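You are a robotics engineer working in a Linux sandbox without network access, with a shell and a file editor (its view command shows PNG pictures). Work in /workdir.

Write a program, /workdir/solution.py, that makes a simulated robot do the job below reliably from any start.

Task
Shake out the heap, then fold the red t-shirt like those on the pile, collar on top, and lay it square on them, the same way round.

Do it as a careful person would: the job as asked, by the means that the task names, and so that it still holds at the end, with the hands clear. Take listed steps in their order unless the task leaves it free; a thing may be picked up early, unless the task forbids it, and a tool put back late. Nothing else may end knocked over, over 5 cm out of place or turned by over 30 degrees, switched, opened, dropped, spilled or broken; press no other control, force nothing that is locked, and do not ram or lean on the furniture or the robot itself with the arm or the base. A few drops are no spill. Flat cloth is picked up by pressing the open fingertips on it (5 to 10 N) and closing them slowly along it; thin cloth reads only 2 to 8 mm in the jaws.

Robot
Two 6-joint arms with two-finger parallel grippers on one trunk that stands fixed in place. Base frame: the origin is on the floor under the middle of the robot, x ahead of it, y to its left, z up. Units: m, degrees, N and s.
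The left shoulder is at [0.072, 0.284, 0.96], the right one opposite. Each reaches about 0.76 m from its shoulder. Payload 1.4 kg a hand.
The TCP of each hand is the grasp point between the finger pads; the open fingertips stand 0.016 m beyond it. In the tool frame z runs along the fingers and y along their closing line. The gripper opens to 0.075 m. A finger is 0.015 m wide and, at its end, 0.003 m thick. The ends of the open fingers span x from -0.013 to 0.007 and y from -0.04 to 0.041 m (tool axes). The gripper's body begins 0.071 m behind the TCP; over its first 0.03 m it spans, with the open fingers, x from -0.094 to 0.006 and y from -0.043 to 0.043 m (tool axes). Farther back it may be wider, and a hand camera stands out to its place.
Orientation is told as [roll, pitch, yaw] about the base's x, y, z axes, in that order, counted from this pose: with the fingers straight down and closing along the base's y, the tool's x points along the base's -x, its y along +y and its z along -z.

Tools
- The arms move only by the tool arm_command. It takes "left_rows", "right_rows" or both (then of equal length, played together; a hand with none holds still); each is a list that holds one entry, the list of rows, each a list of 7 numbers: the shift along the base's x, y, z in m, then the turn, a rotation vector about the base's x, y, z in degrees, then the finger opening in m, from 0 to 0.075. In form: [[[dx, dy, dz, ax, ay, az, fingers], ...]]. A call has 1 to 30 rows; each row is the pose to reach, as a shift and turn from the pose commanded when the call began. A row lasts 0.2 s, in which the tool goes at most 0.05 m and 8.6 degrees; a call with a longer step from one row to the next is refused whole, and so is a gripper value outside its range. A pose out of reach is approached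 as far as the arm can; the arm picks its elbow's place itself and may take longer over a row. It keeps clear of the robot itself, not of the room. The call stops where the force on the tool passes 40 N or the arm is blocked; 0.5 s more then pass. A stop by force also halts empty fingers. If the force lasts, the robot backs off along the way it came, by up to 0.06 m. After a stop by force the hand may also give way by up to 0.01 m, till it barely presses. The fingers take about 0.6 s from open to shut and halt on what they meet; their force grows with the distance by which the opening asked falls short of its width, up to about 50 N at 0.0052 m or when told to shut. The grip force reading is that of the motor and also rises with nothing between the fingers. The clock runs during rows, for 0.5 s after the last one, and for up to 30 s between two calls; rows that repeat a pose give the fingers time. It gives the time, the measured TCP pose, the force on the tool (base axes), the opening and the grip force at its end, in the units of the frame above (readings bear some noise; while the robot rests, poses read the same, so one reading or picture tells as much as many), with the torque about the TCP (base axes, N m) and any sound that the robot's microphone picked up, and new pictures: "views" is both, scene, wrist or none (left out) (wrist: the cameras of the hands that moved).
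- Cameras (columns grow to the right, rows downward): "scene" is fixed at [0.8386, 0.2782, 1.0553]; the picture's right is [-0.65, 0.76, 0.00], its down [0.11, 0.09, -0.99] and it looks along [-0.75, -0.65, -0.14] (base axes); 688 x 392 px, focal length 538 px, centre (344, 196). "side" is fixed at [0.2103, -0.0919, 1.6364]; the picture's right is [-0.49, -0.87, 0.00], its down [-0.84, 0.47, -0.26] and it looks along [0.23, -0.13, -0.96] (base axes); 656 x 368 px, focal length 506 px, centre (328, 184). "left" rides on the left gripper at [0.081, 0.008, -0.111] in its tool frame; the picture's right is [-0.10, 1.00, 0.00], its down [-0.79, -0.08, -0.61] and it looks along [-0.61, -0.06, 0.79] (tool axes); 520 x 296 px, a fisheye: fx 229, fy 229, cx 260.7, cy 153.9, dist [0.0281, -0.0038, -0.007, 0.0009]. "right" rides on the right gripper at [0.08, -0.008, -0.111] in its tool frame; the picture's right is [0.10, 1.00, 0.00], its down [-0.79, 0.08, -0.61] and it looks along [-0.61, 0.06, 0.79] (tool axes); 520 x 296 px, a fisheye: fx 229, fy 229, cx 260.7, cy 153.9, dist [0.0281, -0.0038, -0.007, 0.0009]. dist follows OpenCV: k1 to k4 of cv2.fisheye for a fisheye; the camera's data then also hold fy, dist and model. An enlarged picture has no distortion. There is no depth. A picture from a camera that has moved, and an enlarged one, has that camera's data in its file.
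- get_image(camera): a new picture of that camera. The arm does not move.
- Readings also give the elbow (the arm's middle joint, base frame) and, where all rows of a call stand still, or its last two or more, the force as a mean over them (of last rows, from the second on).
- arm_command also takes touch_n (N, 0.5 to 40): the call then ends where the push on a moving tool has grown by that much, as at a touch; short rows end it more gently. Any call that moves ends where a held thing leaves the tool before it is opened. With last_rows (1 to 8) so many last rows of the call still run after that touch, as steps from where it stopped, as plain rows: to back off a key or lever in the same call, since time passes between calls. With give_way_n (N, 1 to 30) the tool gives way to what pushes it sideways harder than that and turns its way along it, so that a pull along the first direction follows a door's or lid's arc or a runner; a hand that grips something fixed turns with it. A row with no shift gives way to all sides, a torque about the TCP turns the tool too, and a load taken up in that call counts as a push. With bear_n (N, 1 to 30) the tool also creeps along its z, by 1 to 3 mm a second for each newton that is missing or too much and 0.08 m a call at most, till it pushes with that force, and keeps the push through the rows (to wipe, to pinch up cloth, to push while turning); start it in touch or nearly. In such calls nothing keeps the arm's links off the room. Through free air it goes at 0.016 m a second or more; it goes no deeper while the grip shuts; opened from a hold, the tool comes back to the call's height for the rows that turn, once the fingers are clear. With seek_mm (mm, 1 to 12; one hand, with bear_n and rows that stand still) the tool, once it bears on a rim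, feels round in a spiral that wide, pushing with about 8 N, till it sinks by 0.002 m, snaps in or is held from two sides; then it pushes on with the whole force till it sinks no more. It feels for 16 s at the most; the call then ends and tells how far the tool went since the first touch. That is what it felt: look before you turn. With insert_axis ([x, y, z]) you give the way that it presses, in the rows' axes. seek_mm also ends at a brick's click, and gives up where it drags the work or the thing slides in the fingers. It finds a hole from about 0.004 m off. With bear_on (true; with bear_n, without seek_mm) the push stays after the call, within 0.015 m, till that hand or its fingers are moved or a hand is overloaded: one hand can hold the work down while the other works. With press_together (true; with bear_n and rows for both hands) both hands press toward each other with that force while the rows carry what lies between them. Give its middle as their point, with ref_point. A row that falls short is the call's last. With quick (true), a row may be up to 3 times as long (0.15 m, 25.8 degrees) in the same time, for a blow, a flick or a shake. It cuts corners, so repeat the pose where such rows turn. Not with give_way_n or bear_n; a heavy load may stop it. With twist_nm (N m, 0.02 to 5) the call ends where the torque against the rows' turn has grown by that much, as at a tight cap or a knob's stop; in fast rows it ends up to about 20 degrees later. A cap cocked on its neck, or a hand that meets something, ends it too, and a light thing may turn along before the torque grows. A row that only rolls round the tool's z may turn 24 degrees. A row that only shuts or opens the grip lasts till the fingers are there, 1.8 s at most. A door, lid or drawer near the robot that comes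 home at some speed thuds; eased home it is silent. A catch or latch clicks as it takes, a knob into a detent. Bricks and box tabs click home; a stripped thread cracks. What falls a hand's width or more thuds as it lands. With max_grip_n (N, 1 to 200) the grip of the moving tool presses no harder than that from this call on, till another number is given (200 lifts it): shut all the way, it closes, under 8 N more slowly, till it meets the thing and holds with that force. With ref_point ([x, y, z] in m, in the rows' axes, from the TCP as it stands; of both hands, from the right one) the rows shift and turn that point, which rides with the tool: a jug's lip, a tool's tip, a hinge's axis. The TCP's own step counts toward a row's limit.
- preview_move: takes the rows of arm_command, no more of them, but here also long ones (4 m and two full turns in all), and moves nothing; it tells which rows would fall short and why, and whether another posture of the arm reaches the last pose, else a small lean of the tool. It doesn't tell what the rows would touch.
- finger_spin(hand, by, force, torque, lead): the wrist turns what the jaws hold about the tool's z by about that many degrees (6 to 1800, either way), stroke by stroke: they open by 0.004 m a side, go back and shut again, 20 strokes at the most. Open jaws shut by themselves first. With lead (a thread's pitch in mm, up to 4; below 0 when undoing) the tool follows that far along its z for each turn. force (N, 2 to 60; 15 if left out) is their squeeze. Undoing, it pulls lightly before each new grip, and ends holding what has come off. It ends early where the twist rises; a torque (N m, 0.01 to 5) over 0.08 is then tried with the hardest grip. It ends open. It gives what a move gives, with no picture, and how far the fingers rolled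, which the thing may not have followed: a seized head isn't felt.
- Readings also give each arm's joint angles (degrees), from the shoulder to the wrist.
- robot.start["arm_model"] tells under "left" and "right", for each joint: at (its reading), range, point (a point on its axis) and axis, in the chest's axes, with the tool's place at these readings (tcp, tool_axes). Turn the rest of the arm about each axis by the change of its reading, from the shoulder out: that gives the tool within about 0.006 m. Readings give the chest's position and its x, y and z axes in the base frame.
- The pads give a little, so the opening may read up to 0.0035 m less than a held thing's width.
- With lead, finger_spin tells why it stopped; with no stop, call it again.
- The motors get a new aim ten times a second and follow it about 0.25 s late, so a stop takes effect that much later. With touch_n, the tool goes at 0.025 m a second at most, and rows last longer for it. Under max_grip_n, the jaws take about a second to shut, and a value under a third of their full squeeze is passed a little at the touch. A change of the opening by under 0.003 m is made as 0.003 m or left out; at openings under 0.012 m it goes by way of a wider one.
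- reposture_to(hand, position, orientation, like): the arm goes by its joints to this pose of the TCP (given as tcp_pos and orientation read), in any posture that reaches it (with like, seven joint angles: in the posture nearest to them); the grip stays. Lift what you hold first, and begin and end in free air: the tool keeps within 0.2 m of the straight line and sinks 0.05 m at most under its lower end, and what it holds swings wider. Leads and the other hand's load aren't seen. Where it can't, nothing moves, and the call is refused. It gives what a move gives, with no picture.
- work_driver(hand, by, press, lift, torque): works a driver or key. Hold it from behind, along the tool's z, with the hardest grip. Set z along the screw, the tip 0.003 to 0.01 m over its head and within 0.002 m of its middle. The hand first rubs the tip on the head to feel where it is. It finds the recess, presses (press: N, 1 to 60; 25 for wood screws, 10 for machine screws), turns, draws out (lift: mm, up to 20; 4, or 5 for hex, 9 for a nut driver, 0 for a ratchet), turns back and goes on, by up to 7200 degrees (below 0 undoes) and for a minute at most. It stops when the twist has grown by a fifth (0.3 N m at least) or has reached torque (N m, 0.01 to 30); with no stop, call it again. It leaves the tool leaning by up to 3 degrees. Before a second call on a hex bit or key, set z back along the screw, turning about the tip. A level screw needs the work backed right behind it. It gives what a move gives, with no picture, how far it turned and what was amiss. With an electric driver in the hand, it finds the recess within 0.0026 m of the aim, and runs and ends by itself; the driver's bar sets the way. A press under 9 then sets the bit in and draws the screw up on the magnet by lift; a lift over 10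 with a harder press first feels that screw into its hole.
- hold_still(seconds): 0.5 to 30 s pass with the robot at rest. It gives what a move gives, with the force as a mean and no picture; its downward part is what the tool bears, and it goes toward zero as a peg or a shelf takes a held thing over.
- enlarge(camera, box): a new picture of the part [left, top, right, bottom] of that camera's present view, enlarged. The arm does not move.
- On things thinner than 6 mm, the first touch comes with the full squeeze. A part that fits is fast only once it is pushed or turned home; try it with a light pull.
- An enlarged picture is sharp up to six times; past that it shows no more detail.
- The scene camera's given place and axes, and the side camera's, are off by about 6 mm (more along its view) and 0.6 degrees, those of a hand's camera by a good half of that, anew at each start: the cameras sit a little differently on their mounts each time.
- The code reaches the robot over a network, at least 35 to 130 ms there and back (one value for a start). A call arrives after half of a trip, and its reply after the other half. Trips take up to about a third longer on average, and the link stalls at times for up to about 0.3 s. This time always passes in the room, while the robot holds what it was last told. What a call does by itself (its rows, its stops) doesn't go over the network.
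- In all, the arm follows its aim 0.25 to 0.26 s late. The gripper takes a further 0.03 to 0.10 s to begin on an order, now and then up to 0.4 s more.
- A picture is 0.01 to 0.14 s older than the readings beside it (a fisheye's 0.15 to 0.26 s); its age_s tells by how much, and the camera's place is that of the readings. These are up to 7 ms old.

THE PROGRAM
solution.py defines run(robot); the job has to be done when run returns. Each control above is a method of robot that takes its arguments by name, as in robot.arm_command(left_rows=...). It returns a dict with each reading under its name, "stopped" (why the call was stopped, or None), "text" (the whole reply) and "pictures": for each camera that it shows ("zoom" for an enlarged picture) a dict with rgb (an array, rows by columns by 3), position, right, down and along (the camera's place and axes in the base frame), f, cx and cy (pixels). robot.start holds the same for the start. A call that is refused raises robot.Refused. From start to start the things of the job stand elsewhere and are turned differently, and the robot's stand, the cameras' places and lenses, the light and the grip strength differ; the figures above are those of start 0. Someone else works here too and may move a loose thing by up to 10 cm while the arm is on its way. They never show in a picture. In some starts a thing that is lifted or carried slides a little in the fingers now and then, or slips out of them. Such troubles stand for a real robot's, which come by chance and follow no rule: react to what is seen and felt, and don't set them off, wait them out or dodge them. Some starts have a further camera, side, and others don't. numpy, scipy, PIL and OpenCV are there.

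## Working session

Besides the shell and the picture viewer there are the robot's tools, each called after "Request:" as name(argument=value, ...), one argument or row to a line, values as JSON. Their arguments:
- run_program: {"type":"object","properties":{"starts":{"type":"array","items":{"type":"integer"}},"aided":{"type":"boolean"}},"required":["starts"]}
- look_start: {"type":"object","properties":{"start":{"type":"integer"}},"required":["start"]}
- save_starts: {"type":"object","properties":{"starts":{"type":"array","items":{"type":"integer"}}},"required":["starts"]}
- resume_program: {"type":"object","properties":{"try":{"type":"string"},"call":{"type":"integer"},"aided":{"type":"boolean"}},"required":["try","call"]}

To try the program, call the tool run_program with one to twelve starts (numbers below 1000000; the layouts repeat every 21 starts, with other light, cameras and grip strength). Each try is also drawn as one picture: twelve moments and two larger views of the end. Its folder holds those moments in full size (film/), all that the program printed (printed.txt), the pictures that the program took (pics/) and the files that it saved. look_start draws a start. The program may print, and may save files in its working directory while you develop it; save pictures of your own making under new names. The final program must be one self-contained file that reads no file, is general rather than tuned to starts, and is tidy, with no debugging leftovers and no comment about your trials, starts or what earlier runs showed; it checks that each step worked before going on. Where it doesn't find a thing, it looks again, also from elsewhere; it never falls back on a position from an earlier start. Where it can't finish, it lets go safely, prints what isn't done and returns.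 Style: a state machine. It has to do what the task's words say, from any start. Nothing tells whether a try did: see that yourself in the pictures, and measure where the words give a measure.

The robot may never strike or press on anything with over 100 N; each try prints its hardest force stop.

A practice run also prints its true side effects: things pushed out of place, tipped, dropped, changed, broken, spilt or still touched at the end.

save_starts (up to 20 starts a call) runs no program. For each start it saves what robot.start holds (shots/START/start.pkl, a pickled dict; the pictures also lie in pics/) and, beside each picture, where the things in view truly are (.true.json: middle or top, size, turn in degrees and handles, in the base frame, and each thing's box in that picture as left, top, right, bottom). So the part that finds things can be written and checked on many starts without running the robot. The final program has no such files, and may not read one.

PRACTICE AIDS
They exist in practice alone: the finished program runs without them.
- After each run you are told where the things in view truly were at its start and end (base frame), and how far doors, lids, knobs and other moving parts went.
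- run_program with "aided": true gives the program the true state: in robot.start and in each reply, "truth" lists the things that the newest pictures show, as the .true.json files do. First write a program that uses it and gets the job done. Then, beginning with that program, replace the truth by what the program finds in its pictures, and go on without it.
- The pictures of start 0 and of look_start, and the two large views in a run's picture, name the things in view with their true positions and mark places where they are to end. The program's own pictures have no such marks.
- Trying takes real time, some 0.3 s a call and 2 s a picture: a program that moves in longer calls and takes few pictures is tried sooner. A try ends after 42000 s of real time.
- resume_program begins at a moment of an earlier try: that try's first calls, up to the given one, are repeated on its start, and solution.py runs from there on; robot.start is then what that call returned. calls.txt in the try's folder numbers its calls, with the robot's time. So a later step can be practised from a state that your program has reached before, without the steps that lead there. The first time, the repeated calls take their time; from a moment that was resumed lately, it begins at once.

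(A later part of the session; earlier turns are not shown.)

```bash
cd /workdir; cat src/p5_shirt.py; cat src/p7_slide.py
```

```text
# ------------------------------------------------------ the shirt's shape
#
# The shirt's frame lies in the middle of its hem and heads for its collar.

HALF_WIDTH, LENGTH, ARMPIT, SLEEVE_SPAN = 0.16, 0.425, 0.26, 0.45
CLOTH_Z = TABLE_Z + 0.006
FOLD_LINE, PARCEL_SIZE = 0.08, (0.215, 0.175)
FARTHEST_HOLD = 0.71


class Cloth:
    """The outline of the red cloth, whose edges lie at height z."""

    def __init__(self, eyes, view, z=CLOTH_Z):
        self.eyes, self.view = eyes, view
        self.top = top = eyes.top(view, z)
        self.outline, self.area = top.outline(top.coloured(*RED))
        mask = np.zeros(top.clear.shape, np.uint8)
        if self.area:
            cv2.fillPoly(mask, [np.round((self.outline - top.origin) / top.cell)[:, ::-1].astype(np.int32)], 1)
        self.points = top.points[mask > 0]
        self.middle = self.points.mean(0) if self.area else None
        inner, outer = (cv2.distanceTransform(m, cv2.DIST_L2, 5) for m in (mask, 1 - mask))
        self._depth = (inner - outer) * top.cell

    def depth(self, points):
        """How far inside the outline the points lie; negative outside."""
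        return self.top.value(self._depth + 1, points) - 1

    def offset(self, reply, hand, point):
        """How far the cloth round this point lies from where it was seen from afar.

        A camera that looks at it at a slant tells only how far it lies to the side.
        """
        (x, y), view = point[:2], self.eyes.view(reply, hand)
        close = self.eyes.top(view, self.top.z, (x - 0.05, x + 0.05, y - 0.05, y + 0.05))
        red, distance = close.coloured(*RED) > 0, np.linalg.norm(close.points - (x, y), axis=-1)
        known = close.clear & (distance < 0.05) & (red | (close.rgb.max(2) > 0.35))
        if known.sum() < 300:
            return np.zeros(2)
        shifts = np.mgrid[-0.046:0.047:0.002, -0.046:0.047:0.002].reshape(2, -1).T
        depth = self.depth(close.points[known] - shifts[:, None])
        wrong = np.clip(np.where(red[known], -depth, depth) / 0.004 + 0.5, 0, 1)
        misfit = np.average(wrong, 1, np.exp(-(distance[known] / 0.04) ** 2))
        best = (misfit + 50 * (shifts ** 2).sum(1)).argmin()
        sight = unit(view.position - point)
        ahead, doubt = unit(sight[:2]), np.interp(sight[2], [0.65, 0.8], [1, 0.1])
        shift = shifts[best] - doubt * (shifts[best] @ ahead) * ahead
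        if misfit[best] > 0.2 or np.linalg.norm(shift) > 0.04:
            raise Trouble('the shirt is not where it was seen')
        return np.clip(shift, -0.01, 0.01)

    def tip(self, direction, near=None, within=0.06):
        """The outline's outermost point in this direction, if so wished of those near a point."""
        ahead = self.outline @ towards(direction)
        if near is not None:
            ahead = ahead - 2 * np.maximum(np.linalg.norm(self.outline - near, axis=1) - within, 0)
        return self.outline[ahead.argmax()]

    def inward(self, point):
        """The direction that leads into the cloth from a point near its edge."""
        distances = np.linalg.norm(self.points - point[:2], axis=1)
        return unit(self.points[distances < distances.min() + 0.035].mean(0) - point[:2])

    def tips(self):
        return np.unique([self.tip(direction) for direction in range(0, 360, 10)], axis=0)

    def far_ends(self):
        """Pairs of tips, each with the left one first; those that lie farthest apart come first."""
        tips = sorted(self.tips(), key=lambda tip: tip[1])
        return sorted(((a, b) for i, a in enumerate(tips) for b in tips[:i]), key=lambda ends: -np.linalg.norm(ends[0] - ends[1]))

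    def hem(self):
        """The two tips most like the ends of a hem on the near side, and how like (0 to 1)."""
        best = None, 0.
        for a, b in self.far_ends():
            up = unit(turned(b - a, 90))
            if 1.45 * HALF_WIDTH < np.linalg.norm(b - a) < 2.15 * HALF_WIDTH and abs(heading(up)) < 30 and up @ (self.middle - a) > 0:
                edges = np.vstack([np.linspace(a, b, 20), np.linspace(a, a + 0.12 * up, 10), np.linspace(b, b + 0.12 * up, 10)])
                likeness = np.exp(-(self.depth(edges) / 0.018) ** 2).mean()
                best = max(best, ((a, b), likeness), key=lambda pair: pair[1])
        return best

    def sleeve_tips(self):
        """The outermost points, left and right, of the far half, as far as the hands reach it."""
        x = self.outline[:, 0]
        points = self.outline[(x >= min(self.middle[0], 0.6)) & (x < 0.67)]
        return [points[(points @ towards(60 * s)).argmax()] for s in (1, -1)] if len(points) else self.far_ends()[0]

    def sleeve_tips_askew(self, guess):
        """After it hung by one sleeve only: the other sleeve, which lies nearest, and one of the ends it hung by, the likelier first."""
        nearest = self.tip(180)
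        ends = sorted(self.sleeve_tips(), key=lambda end: abs(np.linalg.norm(end - nearest) - SLEEVE_SPAN))
        return sorted([nearest, ends[guess % 2]], key=lambda tip: -tip[1])

    def body(self, guess, half):
        """The frame and half width that fit the hem and the sides below the sleeves."""
        points = self.outline[guess.local(self.outline)[:, 0] < ARMPIT - 0.04]
        if len(points) < 50:
            raise Trouble('the shirt is not where it was laid')

        def errors(x):
            u, v = Frame(*x[:3]).local(points).T
            return np.maximum(-u, abs(v) - x[3])

        x = least_squares(errors, [*guess.place, half], loss='cauchy', f_scale=0.004, x_scale=[1, 1, 300, 1]).x
        return Frame(*x[:3]), x[3]

    def follow(self, frame, side):
        """The shirt's frame again, by the hem, the collar and the side that is still spread out."""
        u, v = frame.local(self.outline).T
        hem, edge = (u < 0.03) & (abs(v) < 0.06), (u > 0.06) & (u < ARMPIT - 0.04) & (side * v > FOLD_LINE + 0.03)
        if min(hem.sum(), edge.sum()) >= 10:
            frame = frame.moved([np.median(u[hem]), np.polyfit(u[edge], v[edge], 1)[1] - side * HALF_WIDTH])
        return self.headed_for_neck(frame)

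    def headed_for_neck(self, frame):
        return Frame(*frame.origin, heading(self.neck(frame).origin - frame.origin))

    def neck(self, frame):
        """The middle of the collar's edge, between its two tips, as a frame that heads like the shirt's."""
        ends = [self.tip(frame.angle + 15 * s, frame.world([LENGTH + 0.01, 0.052 * s]), 0.03) for s in (1, -1)]
        return Frame(*np.mean(ends, 0), frame.angle).moved([-0.012, 0])

    def extent(self, frame, side, low, high):
        """How far the cloth reaches to this side (1 left, -1 right) between two levels above the hem."""
        u, v = frame.local(self.outline).T
        return np.max(side * v[(u > low) & (u < high)], initial=-1.)

    def sleeve_hold(self, frame, side):
        """Where to take a sleeve, in the shirt's frame and mirrored to its left."""
        u, v = frame.local(self.points).T
        sleeve = (u > ARMPIT - 0.04) & (u < max(FARTHEST_HOLD - frame.origin[0], ARMPIT + 0.03))
        outer = sleeve & (side * v > (side * v[sleeve]).max() - 0.03)
        return np.array([u[outer].mean(), side * v[outer].mean()])

    def hem_corner(self, frame, side):
        """Where the hem and a side meet, in the shirt's frame and mirrored to its left."""
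        u, v = frame.local(self.outline).T
        v = side * v
        close = (u < 0.1) & (v > HALF_WIDTH - 0.06)
        if close.sum() < 20:
            raise Trouble('a corner of the hem is not to be seen')
        return np.array([np.percentile(u[close], 10), np.percentile(v[close & (u < u[close].min() + 0.05)], 85)])

    def span(self, frame, low, high):
        """The middle of the cloth between two levels, and half the span to hold it by."""
        left, right = (self.extent(frame, side, low, high) for side in (1, -1))
        return (left - right) / 2, np.clip((left + right) / 2 - 0.02, 0.064, 0.08)

    def fold_edge(self, parcel):
        """The middle of the folded shirt's fold, as a frame that heads away from the collar, and half the span to hold it by."""
        frame = parcel.moved([-parcel.half[0], 0], 180)
        middle, half = self.span(frame, -0.04, -0.012)
        u, v = frame.local(self.outline).T
        ends = [(np.max(u[abs(v - end) < 0.006], initial=-0.03), end) for end in (middle + half, middle - half)]
        return frame.moved(np.mean(ends, 0), heading(np.subtract(*ends)) - 90), half

    def flaw_of_side(self, frame, side):
        """What keeps this side from lying spread out, or None."""
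        if self.extent(frame, side, ARMPIT - 0.03, LENGTH) < HALF_WIDTH - 0.012:
            return 'a sleeve is turned in'
        if self.depth(frame.world([LENGTH - 0.05, side * 0.11])) < 0:
            return 'a shoulder is turned in'
        edge = frame.world([(u, side * HALF_WIDTH) for u in np.arange(0.04, 0.21, 0.02)])
        if self.depth(edge).min() < -0.02 or self.depth(frame.world([0, side * HALF_WIDTH])) < -0.035:
            return 'a side is turned in'

    def flaw_of_fold(self, frame, side):
        """What is wrong with this side, which has been turned over, or None."""
        widths = [self.extent(frame, side, u, u + 0.06) for u in np.arange(0.02, 0.36, 0.06)]
        if max(widths) > FOLD_LINE + 0.034 or min(widths) < FOLD_LINE - 0.03:
            return 'a side is not folded straight'

    def bulge(self, frame, side):
        """Where the upper half of a folded side sticks out, in the shirt's frame and mirrored to its left; None if it doesn't."""
        u, v = frame.local(self.outline).T
        out = (u > LENGTH / 2) & (side * v > FOLD_LINE + 0.027)
        if out.sum() > 5:
            return np.array([u[out].mean(), np.percentile(side * v[out], 80)])


def find_cloth(eyes, view):
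    cloth = Cloth(eyes, view)
    return cloth if cloth.area > 0.008 else None


# ------------------------------------------------ sliding the tray and pile
#
# The pile lies where only the right hand reaches, and only two hands can lay the shirt neatly. So the pile is
# towed in by a fingertip on its top and, once the shirt lies on it, pushed back by two fingertips at its side.
# Either way it runs on an arc whose curvature grows with the distance between its middle and the line of force.
# Places are rows of (x, y, angle).

SHOULDER = BASE['right'][:2]
TOWED_RADIUS, PUSHED_RADIUS = 0.112, 0.095
TOW_AREA = np.array([0.072, 0.053])
PUSH_REACH = (([20, 40, 60, 80, 94, 98], [0.675, 0.65, 0.605, 0.545, 0.51, 0]),
              ([58, 62, 80, 100, 120, 140, 160], [0, 0.59, 0.54, 0.485, 0.44, 0.405, 0.38]))
TRAY_STOPOVER = Frame(0.56, 0.07, 80)


def wall_pose(wall, above=0.):
    return at_height(wall.origin, TABLE_Z + 0.042 + above), tool(wall.angle, 46)


def tray_grip(tray, goal):
    """A hand and a place on the tray's walls that it reaches both before and after the slide, or None."""
    length, width = tray.half
    holds = [((-length + 0.045, width - 0.002), 0), ((-length + 0.025, width - 0.002), 0), ((length - 0.045, width - 0.002), 180),
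             ((-length + 0.002, width - 0.045), -90), ((length - 0.002, width - 0.045), -90)]
    for hand in ('right', 'left'):
        for hold in holds:
            poses = [wall_pose(place.moved(*hold), above) for place in (tray, goal) for above in (0, 0.08)]
            if all(slack(hand, p + 0.006 * unit(BASE[hand] - p), R) > 1 and trunk_gap(p, R) > 0 for p, R in poses):
                return hand, hold


def slide_tray(arms, tray, goal):
    """Pinch the tray's wall and slide it to the goal or, if no grip allows that, to a stopover; returns where to."""
    goal = goal if tray_grip(tray, goal) else TRAY_STOPOVER
    if not tray_grip(tray, goal):
        raise Trouble('the tray is out of reach')
    hand, hold = tray_grip(tray, goal)
    start, end = tray.moved(*hold), goal.moved(*hold)

    def at(wall, above=0.):
        return {hand: wall_pose(wall, above)}

    path = arms.path(hand).fingers(0.06).to(at(start, 0.08), by_joints=True).to(at(start), step=0.02)
    path.fingers(0.).wait(1).run(max_grip_n=15)
    if not arms.holds(hand):
        raise Trouble("the fingers missed the tray's wall")
    if hand == 'right' and np.linalg.norm(end.origin - start.origin) > 0.2:
        azimuth = 0.7 * max(heading(wall.origin - SHOULDER) for wall in (start, end))
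        reach = max(np.linalg.norm(wall.origin - SHOULDER) for wall in (start, end)) - 0.04
        path.to(at(Frame(*SHOULDER + reach * towards(azimuth), azimuth + 25), 0.002), step=0.03, turn=6)
    path.to(at(end, 0.002), step=0.03, turn=6).wait(1).run()
    let_go(path, [hand], 0.04).to(at(end, 0.08), step=0.03).run(max_grip_n=200)
    return Box(*goal.place, tray.half)


def on_arc(start, end, share):
    """The place after this share of the arc from start to end."""
    turn = end[..., 2] - start[..., 2]
    scale = share * np.sinc(share * turn / 360) / np.sinc(turn / 360)
    chord = turned(end[..., :2] - start[..., :2], (share - 1) * turn / 2) * scale[..., None]
    return start + np.concatenate([chord, share * turn[..., None]], -1)


def course_of(start, end):
    """The way that the pile's middle goes along the arc, in the pile's own axes, and its turn in radians."""
    turn = end[..., 2] - start[..., 2]
    return turned(end[..., :2] - start[..., :2], -start[..., 2] - turn / 2) / np.sinc(turn / 360)[..., None], np.radians(turn)


def tow_holds(start, end, half):
    """Where on the pile to press for each arc, and a cost that is infinite where it can't be done."""
    course, turn = course_of(start, end)
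    length = np.linalg.norm(course, axis=-1) + 1e-9
    course = course / length[..., None]
    ahead = np.linspace(-0.06, 0.08, 8)[:, None]
    holds = ahead[..., None] * course + (TOWED_RADIUS ** 2 * turn / length)[..., None] * course[..., ::-1] * [1, -1]
    costs = np.where((abs(holds) < TOW_AREA).all(-1), length * (2 + 40 * np.maximum(0.03 - ahead, 0)), np.inf)
    for share in (0, 0.5, 1):
        place = on_arc(start, end, share)
        point = place[..., :2] + turned(holds, place[..., 2])
        reach = np.linalg.norm(point - SHOULDER, axis=-1)
        costs += np.where((point[..., 0] > 0.28) & (reach < 0.675), 4 * np.maximum(reach - 0.58, 0), np.inf)
    best = costs.argmin(0), np.arange(len(turn))
    return holds[best], costs[best]


def push_holds(start, end, half):
    """For each arc: where on the pile's side to push, heading which way and with which roll of the hand; and the cost."""
    course, turn = course_of(start, end)
    face = np.round(heading(course) / 90)
    ahead, aside = (turned(course, -90 * face) + 1e-9).T
    depth, width = np.where(face % 2, half[1], half[0]), np.where(face % 2, half[0], half[1])
    line = -(PUSHED_RADIUS ** 2 * turn + depth * aside) / ahead
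    offset = np.clip(line, 0.058 - width, width - 0.058)
    hold = turned(np.column_stack([-depth, offset]), 90 * face)
    slant, beside = abs(aside / ahead) / 0.45, abs(line - offset) / 0.025
    costs = np.where((slant < 1) & (beside < 1), 2 * ahead + 0.5 * slant ** 4 + 0.5 * beside ** 4, np.inf) + [[0], [0.3]]
    for share in (0, 0.5, 1):
        place = on_arc(start, end, share)
        point, direction = place[:, :2] + turned(hold, place[:, 2]), place[:, 2] + 90 * face
        across_arm = abs(wrap(direction - heading(point - SHOULDER)))
        spare = np.array([np.interp(across_arm, *reach) for reach in PUSH_REACH]) - np.linalg.norm(point - SHOULDER, axis=-1)
        behind = point - (0.16 if share else 0.19) * towards(direction)
        clear = (behind[:, 0] > TRUNK_FRONT + 0.02) | (behind[:, 1] < -TRUNK_HALF_WIDTH - 0.12)
        costs += np.where((spare > 0) & clear, 5 * np.maximum(0.03 - spare, 0), np.inf)
    return np.column_stack([hold, 90 * face, 180 * costs.argmin(0)]), costs.min(0)


def plan_slide(pile, goal, tolerance, holds_for, allowed):
    """The first arc, as (hold, end), of the cheapest way to the goal; None if it is best to stay.

    Random arcs are added backwards from the goal; of the places they start at, the best in each neighbourhood is kept.
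    """
    def arcs(starts, ends):
        holds, costs = holds_for(starts, ends, pile.half)
        free = allowed(on_arc(starts, ends, 0.33)) & allowed(on_arc(starts, ends, 0.67)) & allowed(ends)
        length, turn = np.linalg.norm((ends - starts)[:, :2], axis=1), abs(ends - starts)[:, 2]
        inexact = (0.08 * length * (1 + turn / 30) / (tolerance[0] + 0.12 * np.linalg.norm((ends - goal)[:, :2], axis=1))) ** 2
        return holds, np.where(free & (length < 0.3) & (turn < 100), 1 + costs + inexact, np.inf)

    def off_goal(places):
        off = places - goal
        return ((off[..., :2] / tolerance[:2]) ** 2).sum(-1) + (wrap(off[..., 2]) / tolerance[2]) ** 2

    random = np.random.default_rng(0)
    close = goal + random.normal(size=(3000, 3)) * tolerance * 2 * random.uniform(0, 1.4, (3000, 1)) ** 2
    places, to_go = close, off_goal(close)
    for _ in range(5):
        parents = random.integers(len(places), size=20000)
        length = random.uniform(0.02, 0.3, len(parents))
        turn = random.uniform(-1, 1, len(parents)) * np.minimum(750 * length, 100)
        starts = places[parents] + np.column_stack([length[:, None] * towards(random.uniform(0, 360, len(parents))), turn])
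        places, to_go = np.vstack([places, starts]), np.r_[to_go, to_go[parents] + arcs(starts, places[parents])[1]]
        order = np.argsort(to_go)[:np.isfinite(to_go).sum()]
        cells = np.round(places[order] / [0.02, 0.02, 10]) @ [1e6, 1e3, 1]
        keep = order[np.unique(cells, return_index=True)[1]]
        places, to_go = places[keep], to_go[keep]
    ends, to_go = np.vstack([close, places]), np.r_[off_goal(close), to_go]
    ends[:, 2] = pile.angle + wrap(ends[:, 2] - pile.angle)
    holds, costs = arcs(np.broadcast_to(pile.place, ends.shape), ends)
    best = (costs + to_go).argmin()
    return (holds[best], ends[best]) if costs[best] + to_go[best] < off_goal(pile.place) else None


def tow(arms, hold, start, end):
    """Press on the pile at `hold` and lead it along the arc, turning the fingers with it."""
    places = [on_arc(start, end, share) for share in np.linspace(0, 1, 7)]
    points = [Frame(*place).world(hold) for place in places]
    spin = np.array([place[2] - heading(point - SHOULDER) for place, point in zip(places, points)])

    def at(i, above=None):
        outward = points[i] - SHOULDER
        depth = np.interp(np.linalg.norm(outward), [0.25, 0.33, 0.48, 0.62], [0.012, 0.018, 0.027, 0.038])
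        for lean in range(10, 60, 2):
            R = tool(heading(outward), lean, np.clip(spin[i] - spin[3], -60, 60))
            p = at_height(points[i], PILE_TOP) - FINGERTIP * R[:, 2]
            if slack('right', p - depth * UP, R) > 4:
                break
        return {'right': (p + (-depth if above is None else above) * UP, R)}

    path = arms.path('right').fingers(0.)
    path.to(at(0, 0.08), by_joints=True).to(at(0, 0.012), step=0.025).to(at(0), step=0.015).wait(1)
    for i in range(1, len(points)):
        path.to(at(i), step=0.03)
    path.wait(1).to(at(-1, 0.02), step=0.02).to(at(-1, 0.08)).run()


def push(arms, hold, start, end):
    """Push the pile's lowest shirt along the arc, with both open fingertips just over the table, which they feel for first."""
    leans = sorted(range(14, 31 if hold[3] else 47, 2), key=lambda lean: abs(lean - (24 if hold[3] else 38)))

    def at(share, back=0., above=0.):
        contact = Frame(*on_arc(start, end, share)).moved(hold[:2], hold[2])
        tips = at_height(contact.world([-back - (0.006 if hold[3] else 0.01), 0]), TABLE_Z - 0.003 + above)
        poses = [(tips - FINGERTIP * R[:, 2], R) for R in (tool(contact.angle, lean, hold[3]) for lean in leans)]
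        return {'right': next((pose for pose in poses if slack('right', *pose) > 3), poses[0])}

    path = arms.path('right').fingers(0.075)
    path.to(at(0, 0.035, 0.12), by_joints=True).to(at(0, 0.035, 0.025), step=0.035).to(at(0, 0.035), step=0.007).run()
    above = np.clip(arms.lag('right')[2] + 0.006, 0.009, 0.017)
    path.to(at(0, 0.035, above)).to(at(0, 0, above), step=0.02).run()
    for share in np.linspace(0, 1, 7)[1:]:
        path.to(at(share, -0.005 * share, above), step=0.025, turn=6)
    path.to(at(1, 0.03, 0.02), step=0.025).to(at(1, 0.04, 0.12)).run()
```

```bash
cd /workdir; cat src/p1_geom.py src/p2_arms.py
```

```text
"""Shake out a red t-shirt, fold it like those on the pile and lay it on them."""
from collections import Counter

import cv2
import numpy as np
from scipy.ndimage import map_coordinates
from scipy.optimize import least_squares
from scipy.spatial.transform import Rotation

HANDS = ('left', 'right')
TABLE_Z, TABLE_THICKNESS = 0.74, 0.03
UP = np.array([0., 0., 1.])


class Trouble(Exception):
    """A step did not work; the message says how."""


# ---------------------------------------------------------------- geometry

def rx(a):
    c, s = np.cos(np.radians(a)), np.sin(np.radians(a))
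    return np.array([[1, 0, 0], [0, c, -s], [0, s, c]])


def ry(a):
    c, s = np.cos(np.radians(a)), np.sin(np.radians(a))
    return np.array([[c, 0, s], [0, 1, 0], [-s, 0, c]])


def rz(a):
    c, s = np.cos(np.radians(a)), np.sin(np.radians(a))
    return np.array([[c, -s, 0], [s, c, 0], [0, 0, 1]])


def to_rotvec(R):
    return Rotation.from_matrix(R).as_rotvec(degrees=True)


def from_rotvec(v):
    return Rotation.from_rotvec(v, degrees=True).as_matrix()


def heading(v):
    return np.degrees(np.arctan2(v[..., 1], v[..., 0]))


def wrap(a, period=360):
    return (a + period / 2) % period - period / 2


def unit(v):
    return v / np.linalg.norm(v, axis=-1, keepdims=True)


def turned(vectors, angles):
    c, s = np.cos(np.radians(angles)), np.sin(np.radians(angles))
    return np.stack([c * vectors[..., 0] - s * vectors[..., 1], s * vectors[..., 0] + c * vectors[..., 1]], -1)


def towards(angle):
    return turned(np.array([1., 0.]), angle)


def at_height(xy, z):
    xy = np.asarray(xy, float)[..., :2]
    return np.concatenate([xy, np.full(xy.shape[:-1] + (1,), z)], -1)


class Frame:
    """A place and heading on the table: u runs along the heading, v to its left."""

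    def __init__(self, x, y, angle):
        self.origin, self.angle = np.array([x, y], float), float(angle)
        self.axes, self.place = rz(angle)[:2, :2], np.array([x, y, angle], float)

    def world(self, uv):
        return self.origin + np.asarray(uv, float) @ self.axes.T

    def local(self, xy):
        return (np.asarray(xy, float)[..., :2] - self.origin) @ self.axes

    def moved(self, uv, turn=0.):
        return Frame(*self.world(uv), self.angle + turn)


# -------------------------------------------------------------- kinematics

DOWN = np.diag([-1., 1., -1.])
SIDE = {'left': 1., 'right': -1.}
BASE = {'left': np.array([0.06, 0.3, 0.96]), 'right': np.array([0.06, -0.3, 0.96])}
UPPER_ARM, FOREARM, FOREARM_RISE, WRIST_LINK = 0.264, 0.245, 0.06, 0.074
WRIST_TO_TCP = np.array([0.044, 0., 0.1663])
TCP_TO_CAMERA = np.array([0.081, 0., -0.111])
TRUNK_FRONT, TRUNK_TOP, TRUNK_HALF_WIDTH = 0.165, 0.93, 0.47
FINGERTIP = 0.016
JOINT_LOW = np.array([-148., -88., 30., -88., 2., -118.])  # a straighter elbow misreads forces
JOINT_HIGH = np.array([173., 118., 175., 88., 178., 118.])


def tool(yaw=0., lean=0., roll=0.):
    """Fingers down, leaned towards the heading `yaw`, closing across it unless rolled."""
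    return rz(yaw) @ ry(-lean) @ rz(roll) @ DOWN


def forward(hand, q):
    s = -SIDE[hand]
    R = rz(s * q[0])
    p = BASE[hand] + R @ [0.02, 0, 0]
    R = R @ ry(q[1])
    p = p + R @ [0, 0, UPPER_ARM]
    R = R @ ry(q[2] - 90)
    p = p + R @ [FOREARM, 0, FOREARM_RISE]
    R = R @ ry(q[3] - 90)
    p = p + R @ [0, 0, -WRIST_LINK]
    R = R @ rx(-s * (q[4] - 90)) @ rz(-s * q[5]) @ DOWN
    return p + R @ WRIST_TO_TCP, R


def inverse(hand, p, R):
    s = -SIDE[hand]
    w = p - R @ WRIST_TO_TCP - BASE[hand]
    azimuth = heading(w)
    M = rz(-azimuth) @ R @ DOWN
    pitch = np.arctan2(M[0, 2], M[2, 2])
    swing = np.degrees(np.arcsin(np.clip(-M[1, 2], -1, 1)))
    roll = np.degrees(np.arctan2(M[1, 0], M[1, 1]))
    x = np.hypot(w[0], w[1]) - 0.02 + WRIST_LINK * np.sin(pitch)
    z = w[2] + WRIST_LINK * np.cos(pitch)
    fore = np.hypot(FOREARM, FOREARM_RISE)
    c = (x * x + z * z - UPPER_ARM ** 2 - fore ** 2) / (2 * UPPER_ARM * fore)
    if abs(c) > 1:
        return None
    bend = np.arccos(c)
    q2 = np.degrees(np.arctan2(x, z) - np.arctan2(fore * np.sin(bend), UPPER_ARM + fore * c))
    q3 = np.degrees(bend + np.arctan2(FOREARM_RISE, FOREARM))
    return np.array([s * azimuth, q2, q3, np.degrees(pitch) - q2 - q3 + 180, 90 - s * swing, -s * roll])


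def misplacement(hand, joints, errors):
    """How the hand is truly turned (a rotation vector) and shifted if its joints are off their readings by these errors."""
    (p, R), (true_p, true_R) = forward(hand, joints), forward(hand, joints + errors)
    return to_rotvec(true_R @ R.T), true_p - p


def slack(hand, p, R):
    """Degrees left to the nearest joint limit; negative when the pose is out of reach."""
    q = inverse(hand, np.asarray(p, float), R)
    return -99. if q is None else min((q - JOINT_LOW).min(), (JOINT_HIGH - q).min())


def within_reach(hand, p, R, most=0.06):
    """The pose itself or, if it lies just beyond the arm's reach, the nearest one towards the shoulder."""
    inward = unit(BASE[hand] - p + R @ WRIST_TO_TCP)
    for distance in np.arange(0, most, 0.002):
        if inverse(hand, p + (distance - 0.003) * inward, R) is not None and slack(hand, p + distance * inward, R) > 0.5:
            return p + distance * inward, R
    return p, R


def trunk_gap(p, R):
    """How far the hand's camera and wrist stay in front of the trunk."""
    return min((p + R @ TCP_TO_CAMERA)[0] - 0.02, (p - R @ WRIST_TO_TCP)[0] - 0.037) - TRUNK_FRONT


def arms_gap(poses):
    """Roughly the clearance between the two arms in these poses."""
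    def points(hand, p, R):
        q = inverse(hand, p, R)
        turn = rz(-SIDE[hand] * q[0])
        shoulder = BASE[hand] + turn @ [0.02, 0, 0]
        elbow, forearm = shoulder + turn @ ry(q[1]) @ [0, 0, UPPER_ARM], turn @ ry(q[1] + q[2] - 90)
        bend, wrist = elbow + forearm @ [FOREARM, 0, FOREARM_RISE], p - R @ WRIST_TO_TCP
        links = ((shoulder, elbow), (elbow + forearm @ [0.05, 0, FOREARM_RISE], bend), (bend, wrist), (wrist, p),
                 (p - 0.11 * R[:, 2], p + R @ TCP_TO_CAMERA))
        return np.vstack([np.linspace(*link, 9) for link in links])

    left, right = (points(h, *poses[h]) for h in HANDS)
    radii = np.repeat([0.06, 0.047, 0.061, 0.02, 0.012], 9)
    return (np.linalg.norm(left[:, None] - right, axis=-1) - radii - radii[:, None]).min()


def read_pose(reply, hand):
    turn = Rotation.from_euler('xyz', reply[hand + '_orientation'], degrees=True)
    return np.array(reply[hand + '_tcp_pos']), turn.as_matrix() @ DOWN


def leaning(hand, p, yaw=0., lean=0., roll=0.):
    """The pose at p, within reach, whose lean and roll are nearest to the wished ones."""
    p = np.array(p, float)
    rolls = np.linspace(roll, 0, 1 + int(abs(roll) / 8))
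    for _, t, r in sorted((abs(t - lean) + abs(r - roll) / 2, t, r) for t in range(-30, 111, 2) for r in rolls):
        R = tool(yaw, t, r)
        if slack(hand, p, R) > 4 and (p[2] > TRUNK_TOP or trunk_gap(p, R) > 0):
            return p, R
    raise Trouble(f'the {hand} hand cannot reach {np.round(p, 2)}')


# ------------------------------------------------------------------ motion

class Arms:
    """Keeps the commanded poses and sends rows to the robot."""

    def __init__(self, robot, joint_errors):
        self.robot, self.reply, self.joint_errors = robot, robot.start, joint_errors
        self.aim = {h: read_pose(self.reply, h) for h in HANDS}
        self.opening = {h: self.width(h) if self.width(h) > 0.015 else 0. for h in HANDS}
        self.in_step, self.deeper, self.least_gap = True, {h: 0. for h in HANDS}, -0.005

    def width(self, hand):
        return min(self.reply[hand + '_gripper_width'], 0.075)

    def holds(self, hand, thickness=0.):
        return self.opening[hand] == 0 and self.width(hand) > max(thickness, 0.0008)

    def lag(self, hand):
        """How far the hand has stayed off its commanded place."""
        return read_pose(self.reply, hand)[0] - self.aim[hand][0]

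    def command_for(self, hand, p, R):
        """The pose to command for the hand to come to this one in spite of its joints' errors."""
        p, R = within_reach(hand, np.array(p, float), R, 0.15)
        joints = inverse(hand, p, R)
        if joints is not None:
            error = misplacement(hand, joints, self.joint_errors[hand])[1] * [1, 1, 0.5]
            p = p - np.minimum(error, [max(trunk_gap(p, R), 0), np.inf, np.inf])
        return p, R

    def path(self, *hands):
        return Path(self, hands or HANDS)

    def play(self, rows, views=None, **options):
        count = len(next(iter(rows.values())))
        for first in range(0, count, 30):
            part = {h: r[first:first + 30] for h, r in rows.items()}
            arguments = {h + '_rows': [[[*map(float, p - self.aim[h][0]), *map(float, to_rotvec(R @ self.aim[h][1].T)),
                                         float(opening)] for p, R, opening in r]] for h, r in part.items()}
            if views and first + 30 >= count:
                arguments['views'] = views
            try:
                self.reply = self.robot.arm_command(**arguments, **options)
            except self.robot.Refused as refusal:
                raise Trouble(f'a move was refused: {refusal}')
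            short = next((line for line in self.reply['text'].splitlines() if 'out of reach' in line), None)
            cut = self.reply['stopped'] or short
            for h, r in part.items():
                self.aim[h] = read_pose(self.reply, h) if cut else r[-1][:2]
                self.opening[h] = r[-1][2] if not cut else self.width(h) if self.width(h) > 0.015 else 0.
            if cut:
                self.in_step &= not short
                self.least_gap += 0.025 * ('other arm' in cut)
                raise Trouble(cut)
        return self.reply

    def get_in_step(self):
        """After a move fell short, the commanded poses are known only roughly: set them anew."""
        if not self.in_step:
            for hand, (p, R) in self.aim.items():
                angles = Rotation.from_matrix(R @ DOWN).as_euler('xyz', degrees=True)
                try:
                    self.reply = self.robot.reposture_to(hand=hand, position=p.tolist(), orientation=angles.tolist(),
                                                         like=self.reply[hand + '_joint angles'])
                except self.robot.Refused:
                    self.aim[hand] = read_pose(self.reply, hand)
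            self.in_step = True


class Path:
    """Rows for one or both hands, put together stretch by stretch."""

    def __init__(self, arms, hands):
        self.arms, self.rows = arms, {h: [] for h in hands}
        self.at, self.opening = dict(arms.aim), dict(arms.opening)

    @staticmethod
    def _between(hand, start, goal, count, by_joints):
        """Poses along the straight line or, if so wished or that leaves the reach, along the joints' way."""
        steps = np.arange(1, count + 1) / count
        turn = to_rotvec(goal[1] @ start[1].T)
        line = [within_reach(hand, start[0] + (goal[0] - start[0]) * s, from_rotvec(turn * s) @ start[1]) for s in steps]
        a, b = inverse(hand, *start), inverse(hand, *goal)
        if a is None or b is None or not by_joints and all(slack(hand, *pose) > 0.4 for pose in line):
            return line
        return [forward(hand, a + (b - a) * s) for s in steps]

    def _move(self, goals, step=0.047, turn=8.3, rows=1, by_joints=False, opening=None):
        """Move the given hands together, in as few rows as the step and turn per row allow."""
        goals = {h: within_reach(h, *goal, 0.15) for h, goal in goals.items()}
        while True:
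            poses = {h: self._between(h, self.at[h], g, rows, by_joints) for h, g in goals.items()}
            need = max([max(np.linalg.norm(b[0] - a[0]) / step, np.linalg.norm(to_rotvec(b[1] @ a[1].T)) / turn)
                        for h in poses for a, b in zip([self.at[h]] + poses[h], poses[h])], default=0)
            if need <= 1 or rows > 90:
                break
            rows = max(rows + 1, int(rows * need))
        for h in self.rows:
            begin = self.opening[h]
            if h in goals:
                self.at[h] = goals[h]
                self.opening[h] = begin if opening is None else opening
            widths = np.linspace(begin, self.opening[h], rows + 1)[1:]
            self.rows[h] += [(*pose, w) for pose, w in zip(poses.get(h, [self.at[h]] * rows), widths)]
        return self

    def to(self, goals, **how):
        return self._move({h: self.arms.command_for(h, *goal) for h, goal in goals.items()}, **how)

    def each_by(self, shifts, **how):
        return self._move({h: (self.at[h][0] + shift, self.at[h][1]) for h, shift in shifts.items()}, **how)

    def by(self, shift, hands=None, **how):
        return self.each_by({h: shift for h in hands or self.rows}, **how)

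    def wait(self, rows=1):
        return self._move({}, rows=rows)

    def fingers(self, opening, hands=None):
        """Set the opening for the rows that follow."""
        self.opening.update({h: opening for h in hands or self.rows})
        return self

    def run(self, **options):
        rows, self.rows = self.rows, {h: [] for h in self.rows}
        reply = self.arms.play(rows, **options)
        self.at, self.opening = dict(self.arms.aim), dict(self.arms.opening)
        return reply
```

```bash
cd /workdir; cat src/p4_things.py; cat src/harness.py; cat /tmp/k1.py; ls loc; ls /tmp/*.py | tr '\n' ' '
```

```text
# ---------------------------------------------------------- tray and pile

RED = (-15, 30), 0.33
CARDBOARD = (34, 63), 0.17
TRAY_HEIGHT = 0.055
PILE_HEIGHT, SHIRT_HEIGHT = 0.042, 0.02
PILE_TOP = TABLE_Z + PILE_HEIGHT


class Box(Frame):
    """A rectangle on the table; `half` holds half its length (along u) and half its width."""

    def __init__(self, x, y, angle, half):
        super().__init__(x, y, angle)
        self.half = np.array(half, float)

    def corners(self):
        return self.world(self.half * [(-1, -1), (1, -1), (1, 1), (-1, 1)])

    def turned_to(self, angle):
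        """The same rectangle, described by the one of its four headings nearest to angle."""
        quarters = int(np.round(wrap(angle - self.angle) / 90))
        return Box(*self.origin, wrap(self.angle + 90 * quarters), self.half[::-1] if quarters % 2 else self.half)

    def lengthwise(self, angle):
        """The same rectangle, headed along its longer side and within a right angle of angle."""
        longer = self.angle + (90 if self.half[1] > self.half[0] else 0)
        return self.turned_to(angle + wrap(longer - angle, 180))

    def gap(self, places, half):
        """The clearance to rectangles of this half size at these places (rows of x, y, angle)."""
        offset, angle = self.local(places[..., :2]), places[..., 2] - self.angle
        c, s = abs(np.cos(np.radians(angle)))[..., None], abs(np.sin(np.radians(angle)))[..., None]
        along_own = abs(offset) - self.half - c * half - s * half[::-1]
        along_theirs = abs(turned(offset, -angle)) - half - c * self.half - s * self.half[::-1]
        return np.maximum(along_own, along_theirs).max(-1)


def outside(polygon, points):
    """Signed distance of points from a convex, anticlockwise polygon."""
    normals = unit(np.roll(polygon, -1, 0) - polygon)[:, ::-1] * [1, -1]
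    return ((points[:, None] - polygon) * normals).sum(-1).max(1)


def fit_box(top, mask, depth, tolerance):
    """The upright box, with its top in the map's plane, that has the mask's outline; None if there is none."""
    outline, area = top.outline(cv2.morphologyEx(mask, cv2.MORPH_CLOSE, np.ones((5, 5), np.uint8)))
    if area < 0.02:
        return None
    (x, y), size, angle = cv2.minAreaRect(outline.astype(np.float32))
    seen = top.in_sight(outline)
    if seen.mean() < 0.85:
        return None
    eye = top.view.position
    shrink = (eye[2] - top.z) / (eye[2] - top.z + depth)

    def errors(p):
        rim = Box(*p[:3], p[3:]).corners()
        hull = np.vstack([rim, eye[:2] + (rim - eye[:2]) * shrink])
        return outside(hull[cv2.convexHull(hull.astype(np.float32), returnPoints=False)[:, 0]], outline[seen][::2])

    fit = least_squares(errors, [x, y, angle, size[0] / 2, size[1] / 2], loss='cauchy', f_scale=0.003,
                        x_scale=[1, 1, 400, 1, 1])
    return Box(*fit.x[:3], fit.x[3:]) if np.percentile(abs(fit.fun), 70) < tolerance and min(fit.x[3:]) > 0.06 else None


def find_tray(eyes, view):
    top = eyes.top(view, TABLE_Z + TRAY_HEIGHT)
    return fit_box(top, top.coloured(*CARDBOARD), TRAY_HEIGHT, 0.005)


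def pile_mask(top):
    """Cloth that is neither red nor the colour of cardboard."""
    return top.coloured((65, 181), 0.25) | top.coloured((-181, -60), 0.2)


def find_pile(eyes, view):
    top = eyes.top(view, PILE_TOP - 0.005)
    return fit_box(top, pile_mask(top), PILE_HEIGHT - 0.01, 0.008)


def find_stack(eyes, view):
    """The pile with the red shirt on it."""
    top = eyes.top(view, PILE_TOP + SHIRT_HEIGHT / 2)
    return fit_box(top, pile_mask(top) | top.coloured(*RED), PILE_HEIGHT + SHIRT_HEIGHT / 2 - 0.005, 0.012)


def find_parcel(top):
    """The folded red shirt, in a map at the height of its top."""
    return fit_box(top, top.coloured(*RED), SHIRT_HEIGHT / 2, 0.012)


def neckline(eyes, view, neck, z, doubt=0.014):
    """How clearly the round seam of a collar's front stands out from the cloth's grain, and how far to the left it lies.

    The frame `neck` lies in the middle of the shirt's upper edge, give or take `doubt`, and heads away from its body.
    """
    zoom = eyes.enlarged(view, at_height(neck.world([(u, side * (0.066 + doubt)) for u in (doubt, -0.11) for side in (1, -1)]), z))
    x, y = neck.origin
    top = eyes.top(zoom, z, (x - 0.15, x + 0.15, y - 0.15, y + 0.15), 0.0005)
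    shade = np.log(top.rgb.mean(2)).astype(np.float32)
    seams = cv2.GaussianBlur(shade, (0, 0), 7) - cv2.GaussianBlur(shade, (0, 0), 2)
    u, v, radius = (a[..., None] for a in np.mgrid[-0.085:doubt - 0.059:0.001, -doubt:doubt + 0.001:0.002, 0.045:0.066:0.005])
    around = np.radians(np.linspace(-55, 55, 60))

    def darkness(bend):
        rise = 1 - np.cos(around)
        arcs = np.stack([u + radius * (rise if bend > 0 else rise.max() - rise), v + radius * np.sin(around)], -1)
        return np.percentile(top.value(seams, neck.world(arcs)), 35, axis=-1)

    like_a_collar, the_other_way = darkness(1), darkness(-1)
    return (like_a_collar.max() - the_other_way.mean()) / the_other_way.std(), v.flat[like_a_collar.argmax()]
"""Dev harness: logs states, keeps replies, can begin at a given state."""
from dev import *
import prog
from prog import *
prog.print=log
class Stop(Exception): pass
def show(x):
    if isinstance(x,Box): return f'Box({x.place} {2*x.half})'
    if isinstance(x,Frame): return f'Frame({x.place})'
    if isinstance(x,(Arms,Eyes,View,Cloth,Path,dict)) or callable(x): return '.'
    if isinstance(x,float): return '%.3f'%x
    if isinstance(x,(tuple,list)): return '('+', '.join(map(show,x))+')'
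    return str(x)
def spy(name):
    f=getattr(prog,name)
    def g(*a,**k):
        if name.startswith(('find','neckline','plan')):
            r=f(*a,**k); log('   ',name,*map(show,a),'->',show(r) if not isinstance(r,Cloth) else 'area %.3f len %.3f hem %.2f'%(r.area,np.ptp(r.outline[:,0]),r.hem()[1])); return r
        log('  >',name,*map(show,a)); return f(*a,**k)
    setattr(prog,name,g)
for n in 'find_tray find_pile find_stack find_parcel find_cloth neckline plan_slide slide_tray tow push swing_round lay_on_pile fold_hem_to_collar tuck_in'.split(): spy(n)
def spy_method(name):
    f=getattr(Job,name)
    def g(s,*a,**k): log('  >>',name,*map(show,a)); return f(s,*a,**k)
    setattr(Job,name,g)
for n in 'shake_by_ends shake_by_hem move_to_middle turn_over draw_nearer'.split(): spy_method(n)
_off=Cloth.offset
def offset(s,reply,hand,point):
    r=_off(s,reply,hand,point); log('    offset',hand,point,r); return r
Cloth.offset=offset
def spy_spread(name):
    f=getattr(Spread,name)
    def g(s,*a,**k):
        r=f(s,*a,**k); log('    held',name,*map(show,a),'half_span %.3f'%s.half_span,[round(v) for v in s.rolls.values()])
        if name in('stretch','shake') and s.arms.robot.peek: s.arms.robot.get_image(camera='scene')
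        return r
    setattr(Spread,name,g)
for n in 'stretch shake lay_away fling draw_to'.split(): spy_spread(n)
_fof=Cloth.flaw_of_fold
def flaw_of_fold(s,frame,side):
    log('    widths',side,[round(float(s.extent(frame,side,u,u+.06)),3) for u in np.arange(.02,.36,.06)]); return _fof(s,frame,side)
Cloth.flaw_of_fold=flaw_of_fold
_side=Side.take
def take(s):
    log('  > fold_side . .',show(s.shirt),s.hand,s.holds); return _side(s)
Side.take=take
_body=Cloth.body
def body(s,guess,h):
    frame,half=_body(s,guess,h); log('    body',show(frame),'half %.3f'%half,'neck',frame.local(s.neck(frame).origin),'sleeves',[float(round(s.extent(frame,k,ARMPIT-.03,LENGTH),3)) for k in(1,-1)],[s.flaw_of_side(frame,k) for k in(1,-1)] if h>.1 else ''); return frame,half
Cloth.body=body
STATES='find_table park_tray inspect_shirt fold_left fold_right fold_in_half turn_round check_turn fetch_pile stack check_stack take_off return_pile return_tray finish'.split()
def go(robot,begin=None,stop=(),cls=Job,minutes=600,peek=False):
    t0=time.time()
    rec=Rec(robot); rec.peek=peek; job=rec.job=cls(rec)
    def wrap_state(name,f):
        def g():
            log('==',name,'call',rec.n,'t %.0f'%job.arms.reply['t'],'min %.0f'%((time.time()-t0)/60))
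            if name in stop or time.time()-t0>60*minutes: raise Stop
            return f()
        g.__name__=name; return g
    for n in STATES: setattr(job,n,wrap_state(n,getattr(job,n)))
    if begin:
        def find_table(): return begin(job)
        job.find_table=find_table
    try: job.run()
    except Stop: pass
    except Exception:
        import traceback; log(traceback.format_exc()); print('CRASH')
    return job
def old_calibration(job,*specs):
    for run,n in specs: job.eyes.calibrate(load(run)[n][3])
import sys; sys.path.insert(0,'/workdir/src'); sys.path.insert(0,'/workdir')
from fake import *
f=Fake('016_start13:0'); J=Job(f); A=J.arms
Y0,A0=-.01,3; DX=0
class C:
    offset=lambda *a:np.zeros(2)
    sleeve_hold=lambda s,F,side:np.array([min(.32,.69-F.origin[0]),s.v]); v=.21
    hem_corner=lambda *a:np.array([0,.16])
    far_ends=lambda s:[]
    inward=lambda s,t:np.array([1.,0])*0
    fold_edge=lambda s,P:(P.moved([-P.half[0],0],180),.064)
    span=lambda *a:(0,.064)
    extent=lambda *a:.095
    tip=lambda s,d,near:np.array(near)
C=C()
only=[a for a in sys.argv[1:] if '=' not in a]
for a in sys.argv[1:]:
    if '=' in a: exec(a)
def test(name,fn,pt=MIDDLE):
    if only and not any(o in name for o in only): return
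    A.path().to({'left':ASIDE['left'],'right':viewpoint(pt)},by_joints=True,opening=0.).run()
    f.bad=[]; f.close=[]; f.n=0; t=f.r['t']
    try: fn(); A.path().to({'left':ASIDE['left'],'right':viewpoint(pt)},by_joints=True,opening=0.).run(); e=''
    except Exception as x: e=repr(x)
    print(name,'t %.0f'%(f.r['t']-t),e,'bad',len(f.bad),[(b[:3],b[3].round(2),None if b[4] is None else b[4].round()) for b in f.bad[:2]],f.close)
if __name__=='__main__':
  for e in(.2,.25,.3,.35,.4):
    J.eyes.corner=np.array([e,.35]); hx=J.hem_x; print('hem_x',hx)
    S=J.shirt=Frame(hx,0,0); T=lambda *p:[np.array(q) for q in p]
    def span(v):
        def st(s,most): s.half_span=min(v,most)
        Spread.stretch=st
    span(.148)
    test(' fling',lambda:J.shake_by_hem(C,T((hx+.01,.15),(hx+.01,-.15))))
    for C.v in(.17,.215): test(' page',lambda:J.turn_over(C))
    test(' draw',lambda:J.take_hem(C,T((.385,.15),(.385,-.15))).draw_to(hx))
    span(.22)
    test(' heap',lambda:J.shake_by_ends(C,T((e+.06,-.19),(e+.135,-.35))))
    test(' sleeves',lambda:J.shake_by_ends(C,T((min(hx+.33,.66),.22),(min(hx+.33,.66),-.22))))
    span(.27); test(' diag',lambda:J.shake_by_ends(C,T((hx+.3,.22),(hx+.03,-.15))))
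    for C.v in(.17,.215):
      for h in HANDS: test(' fold '+h,lambda:Side(A,C,Frame(hx,Y0,A0),h).fold())
    test(' half',lambda:fold_hem_to_collar(A,C,S,e))
    test(' swing',lambda:swing_round(A,C,Box(.54,-.02,-4,[.102,.087]),max(.275,e-.03)))
    P=Box(max(.42,e+.08)+DX,-.22,2,[.102,.087])
    for a in(172,180,188): test(f' lay{a}',lambda:lay_on_pile(A,C,Box(max(.275,e-.03)+.2,.003,a,[.107,.085]),P))
    for h in HANDS: test(' tuck',lambda:tuck_in(A,C,S,h,(.37,.12)))
    C.tip=lambda d:P.world([-.1,.08]); J.shirt_at=P.origin; J.pile=P; test(' off',lambda:J.move_to_middle(C,True))
a.txt
b.txt
c0.02.jpg
c0.03.jpg
cl.py
mv.py
p_0.07_0.385_('c',0.027).pkl
p_0.083_0.385_('c',0.02).pkl
p_0.083_0.385_('c',0.027).pkl
p_0.083_0.385_('c',0.03).pkl
p_0.083_0.39_('c',0.02).pkl
p_0.083_0.39_('c',0.027).pkl
p_0.083_0.405_('c',0.02).pkl
p_0.083_0.405_('c',0.027).pkl
p_0.083_0.41_('c',0.027).pkl
p_0.083_0.42_('c',0.02).pkl
p_0.083_0.42_('c',0.027).pkl
t1.py
t2.py
t3.py
t4.py
t5.py
t6.py
t7.py
t8.py
/tmp/a.py /tmp/a1.py /tmp/a2.py /tmp/a3.py /tmp/a4.py /tmp/a5.py /tmp/a6.py /tmp/a7.py /tmp/c1.py /tmp/c2.py /tmp/c30.py /tmp/c31.py /tmp/e1.py /tmp/e2.py /tmp/e3.py /tmp/e35.py /tmp/e35b.py /tmp/e35c.py /tmp/e35d.py /tmp/e35e.py /tmp/ed30a.py /tmp/ed30b.py /tmp/ed30c.py /tmp/ed30d.py /tmp/ed30e.py /tmp/ed31a.py /tmp/ed31b.py /tmp/ed32a.py /tmp/ed33a.py /tmp/edit1.py /tmp/f1.py /tmp/fit.py /tmp/g1.py /tmp/g2.py /tmp/g3.py /tmp/g4.py /tmp/h1.py /tmp/h30.py /tmp/j1.py /tmp/j2.py /tmp/j3.py /tmp/j4.py /tmp/j5.py /tmp/j6.py /tmp/k1.py /tmp/k10.py /tmp/k11.py /tmp/k2.py /tmp/k3.py /tmp/k4.py /tmp/k5.py /tmp/k6.py /tmp/k7.py /tmp/k8.py /tmp/k9.py /tmp/lag.py /tmp/n1.py /tmp/n2.py /tmp/o1.py /tmp/o2.py /tmp/o3.py /tmp/o30.py /tmp/p1.py /tmp/p6_old.py /tmp/q1.py /tmp/r1.py /tmp/r2.py /tmp/r3.py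 /tmp/r4.py /tmp/r5.py /tmp/r6.py /tmp/s1.py /tmp/s2.py /tmp/s3.py /tmp/s4.py /tmp/t.py /tmp/t1.py /tmp/t2.py /tmp/t3.py /tmp/t4.py /tmp/t5.py /tmp/t6.py /tmp/t7.py /tmp/t8.py /tmp/v.py /tmp/v1.py /tmp/w1.py /tmp/w2.py /tmp/w3.py /tmp/w4.py /tmp/w5.py /tmp/z1.py /tmp/z2.py 
```

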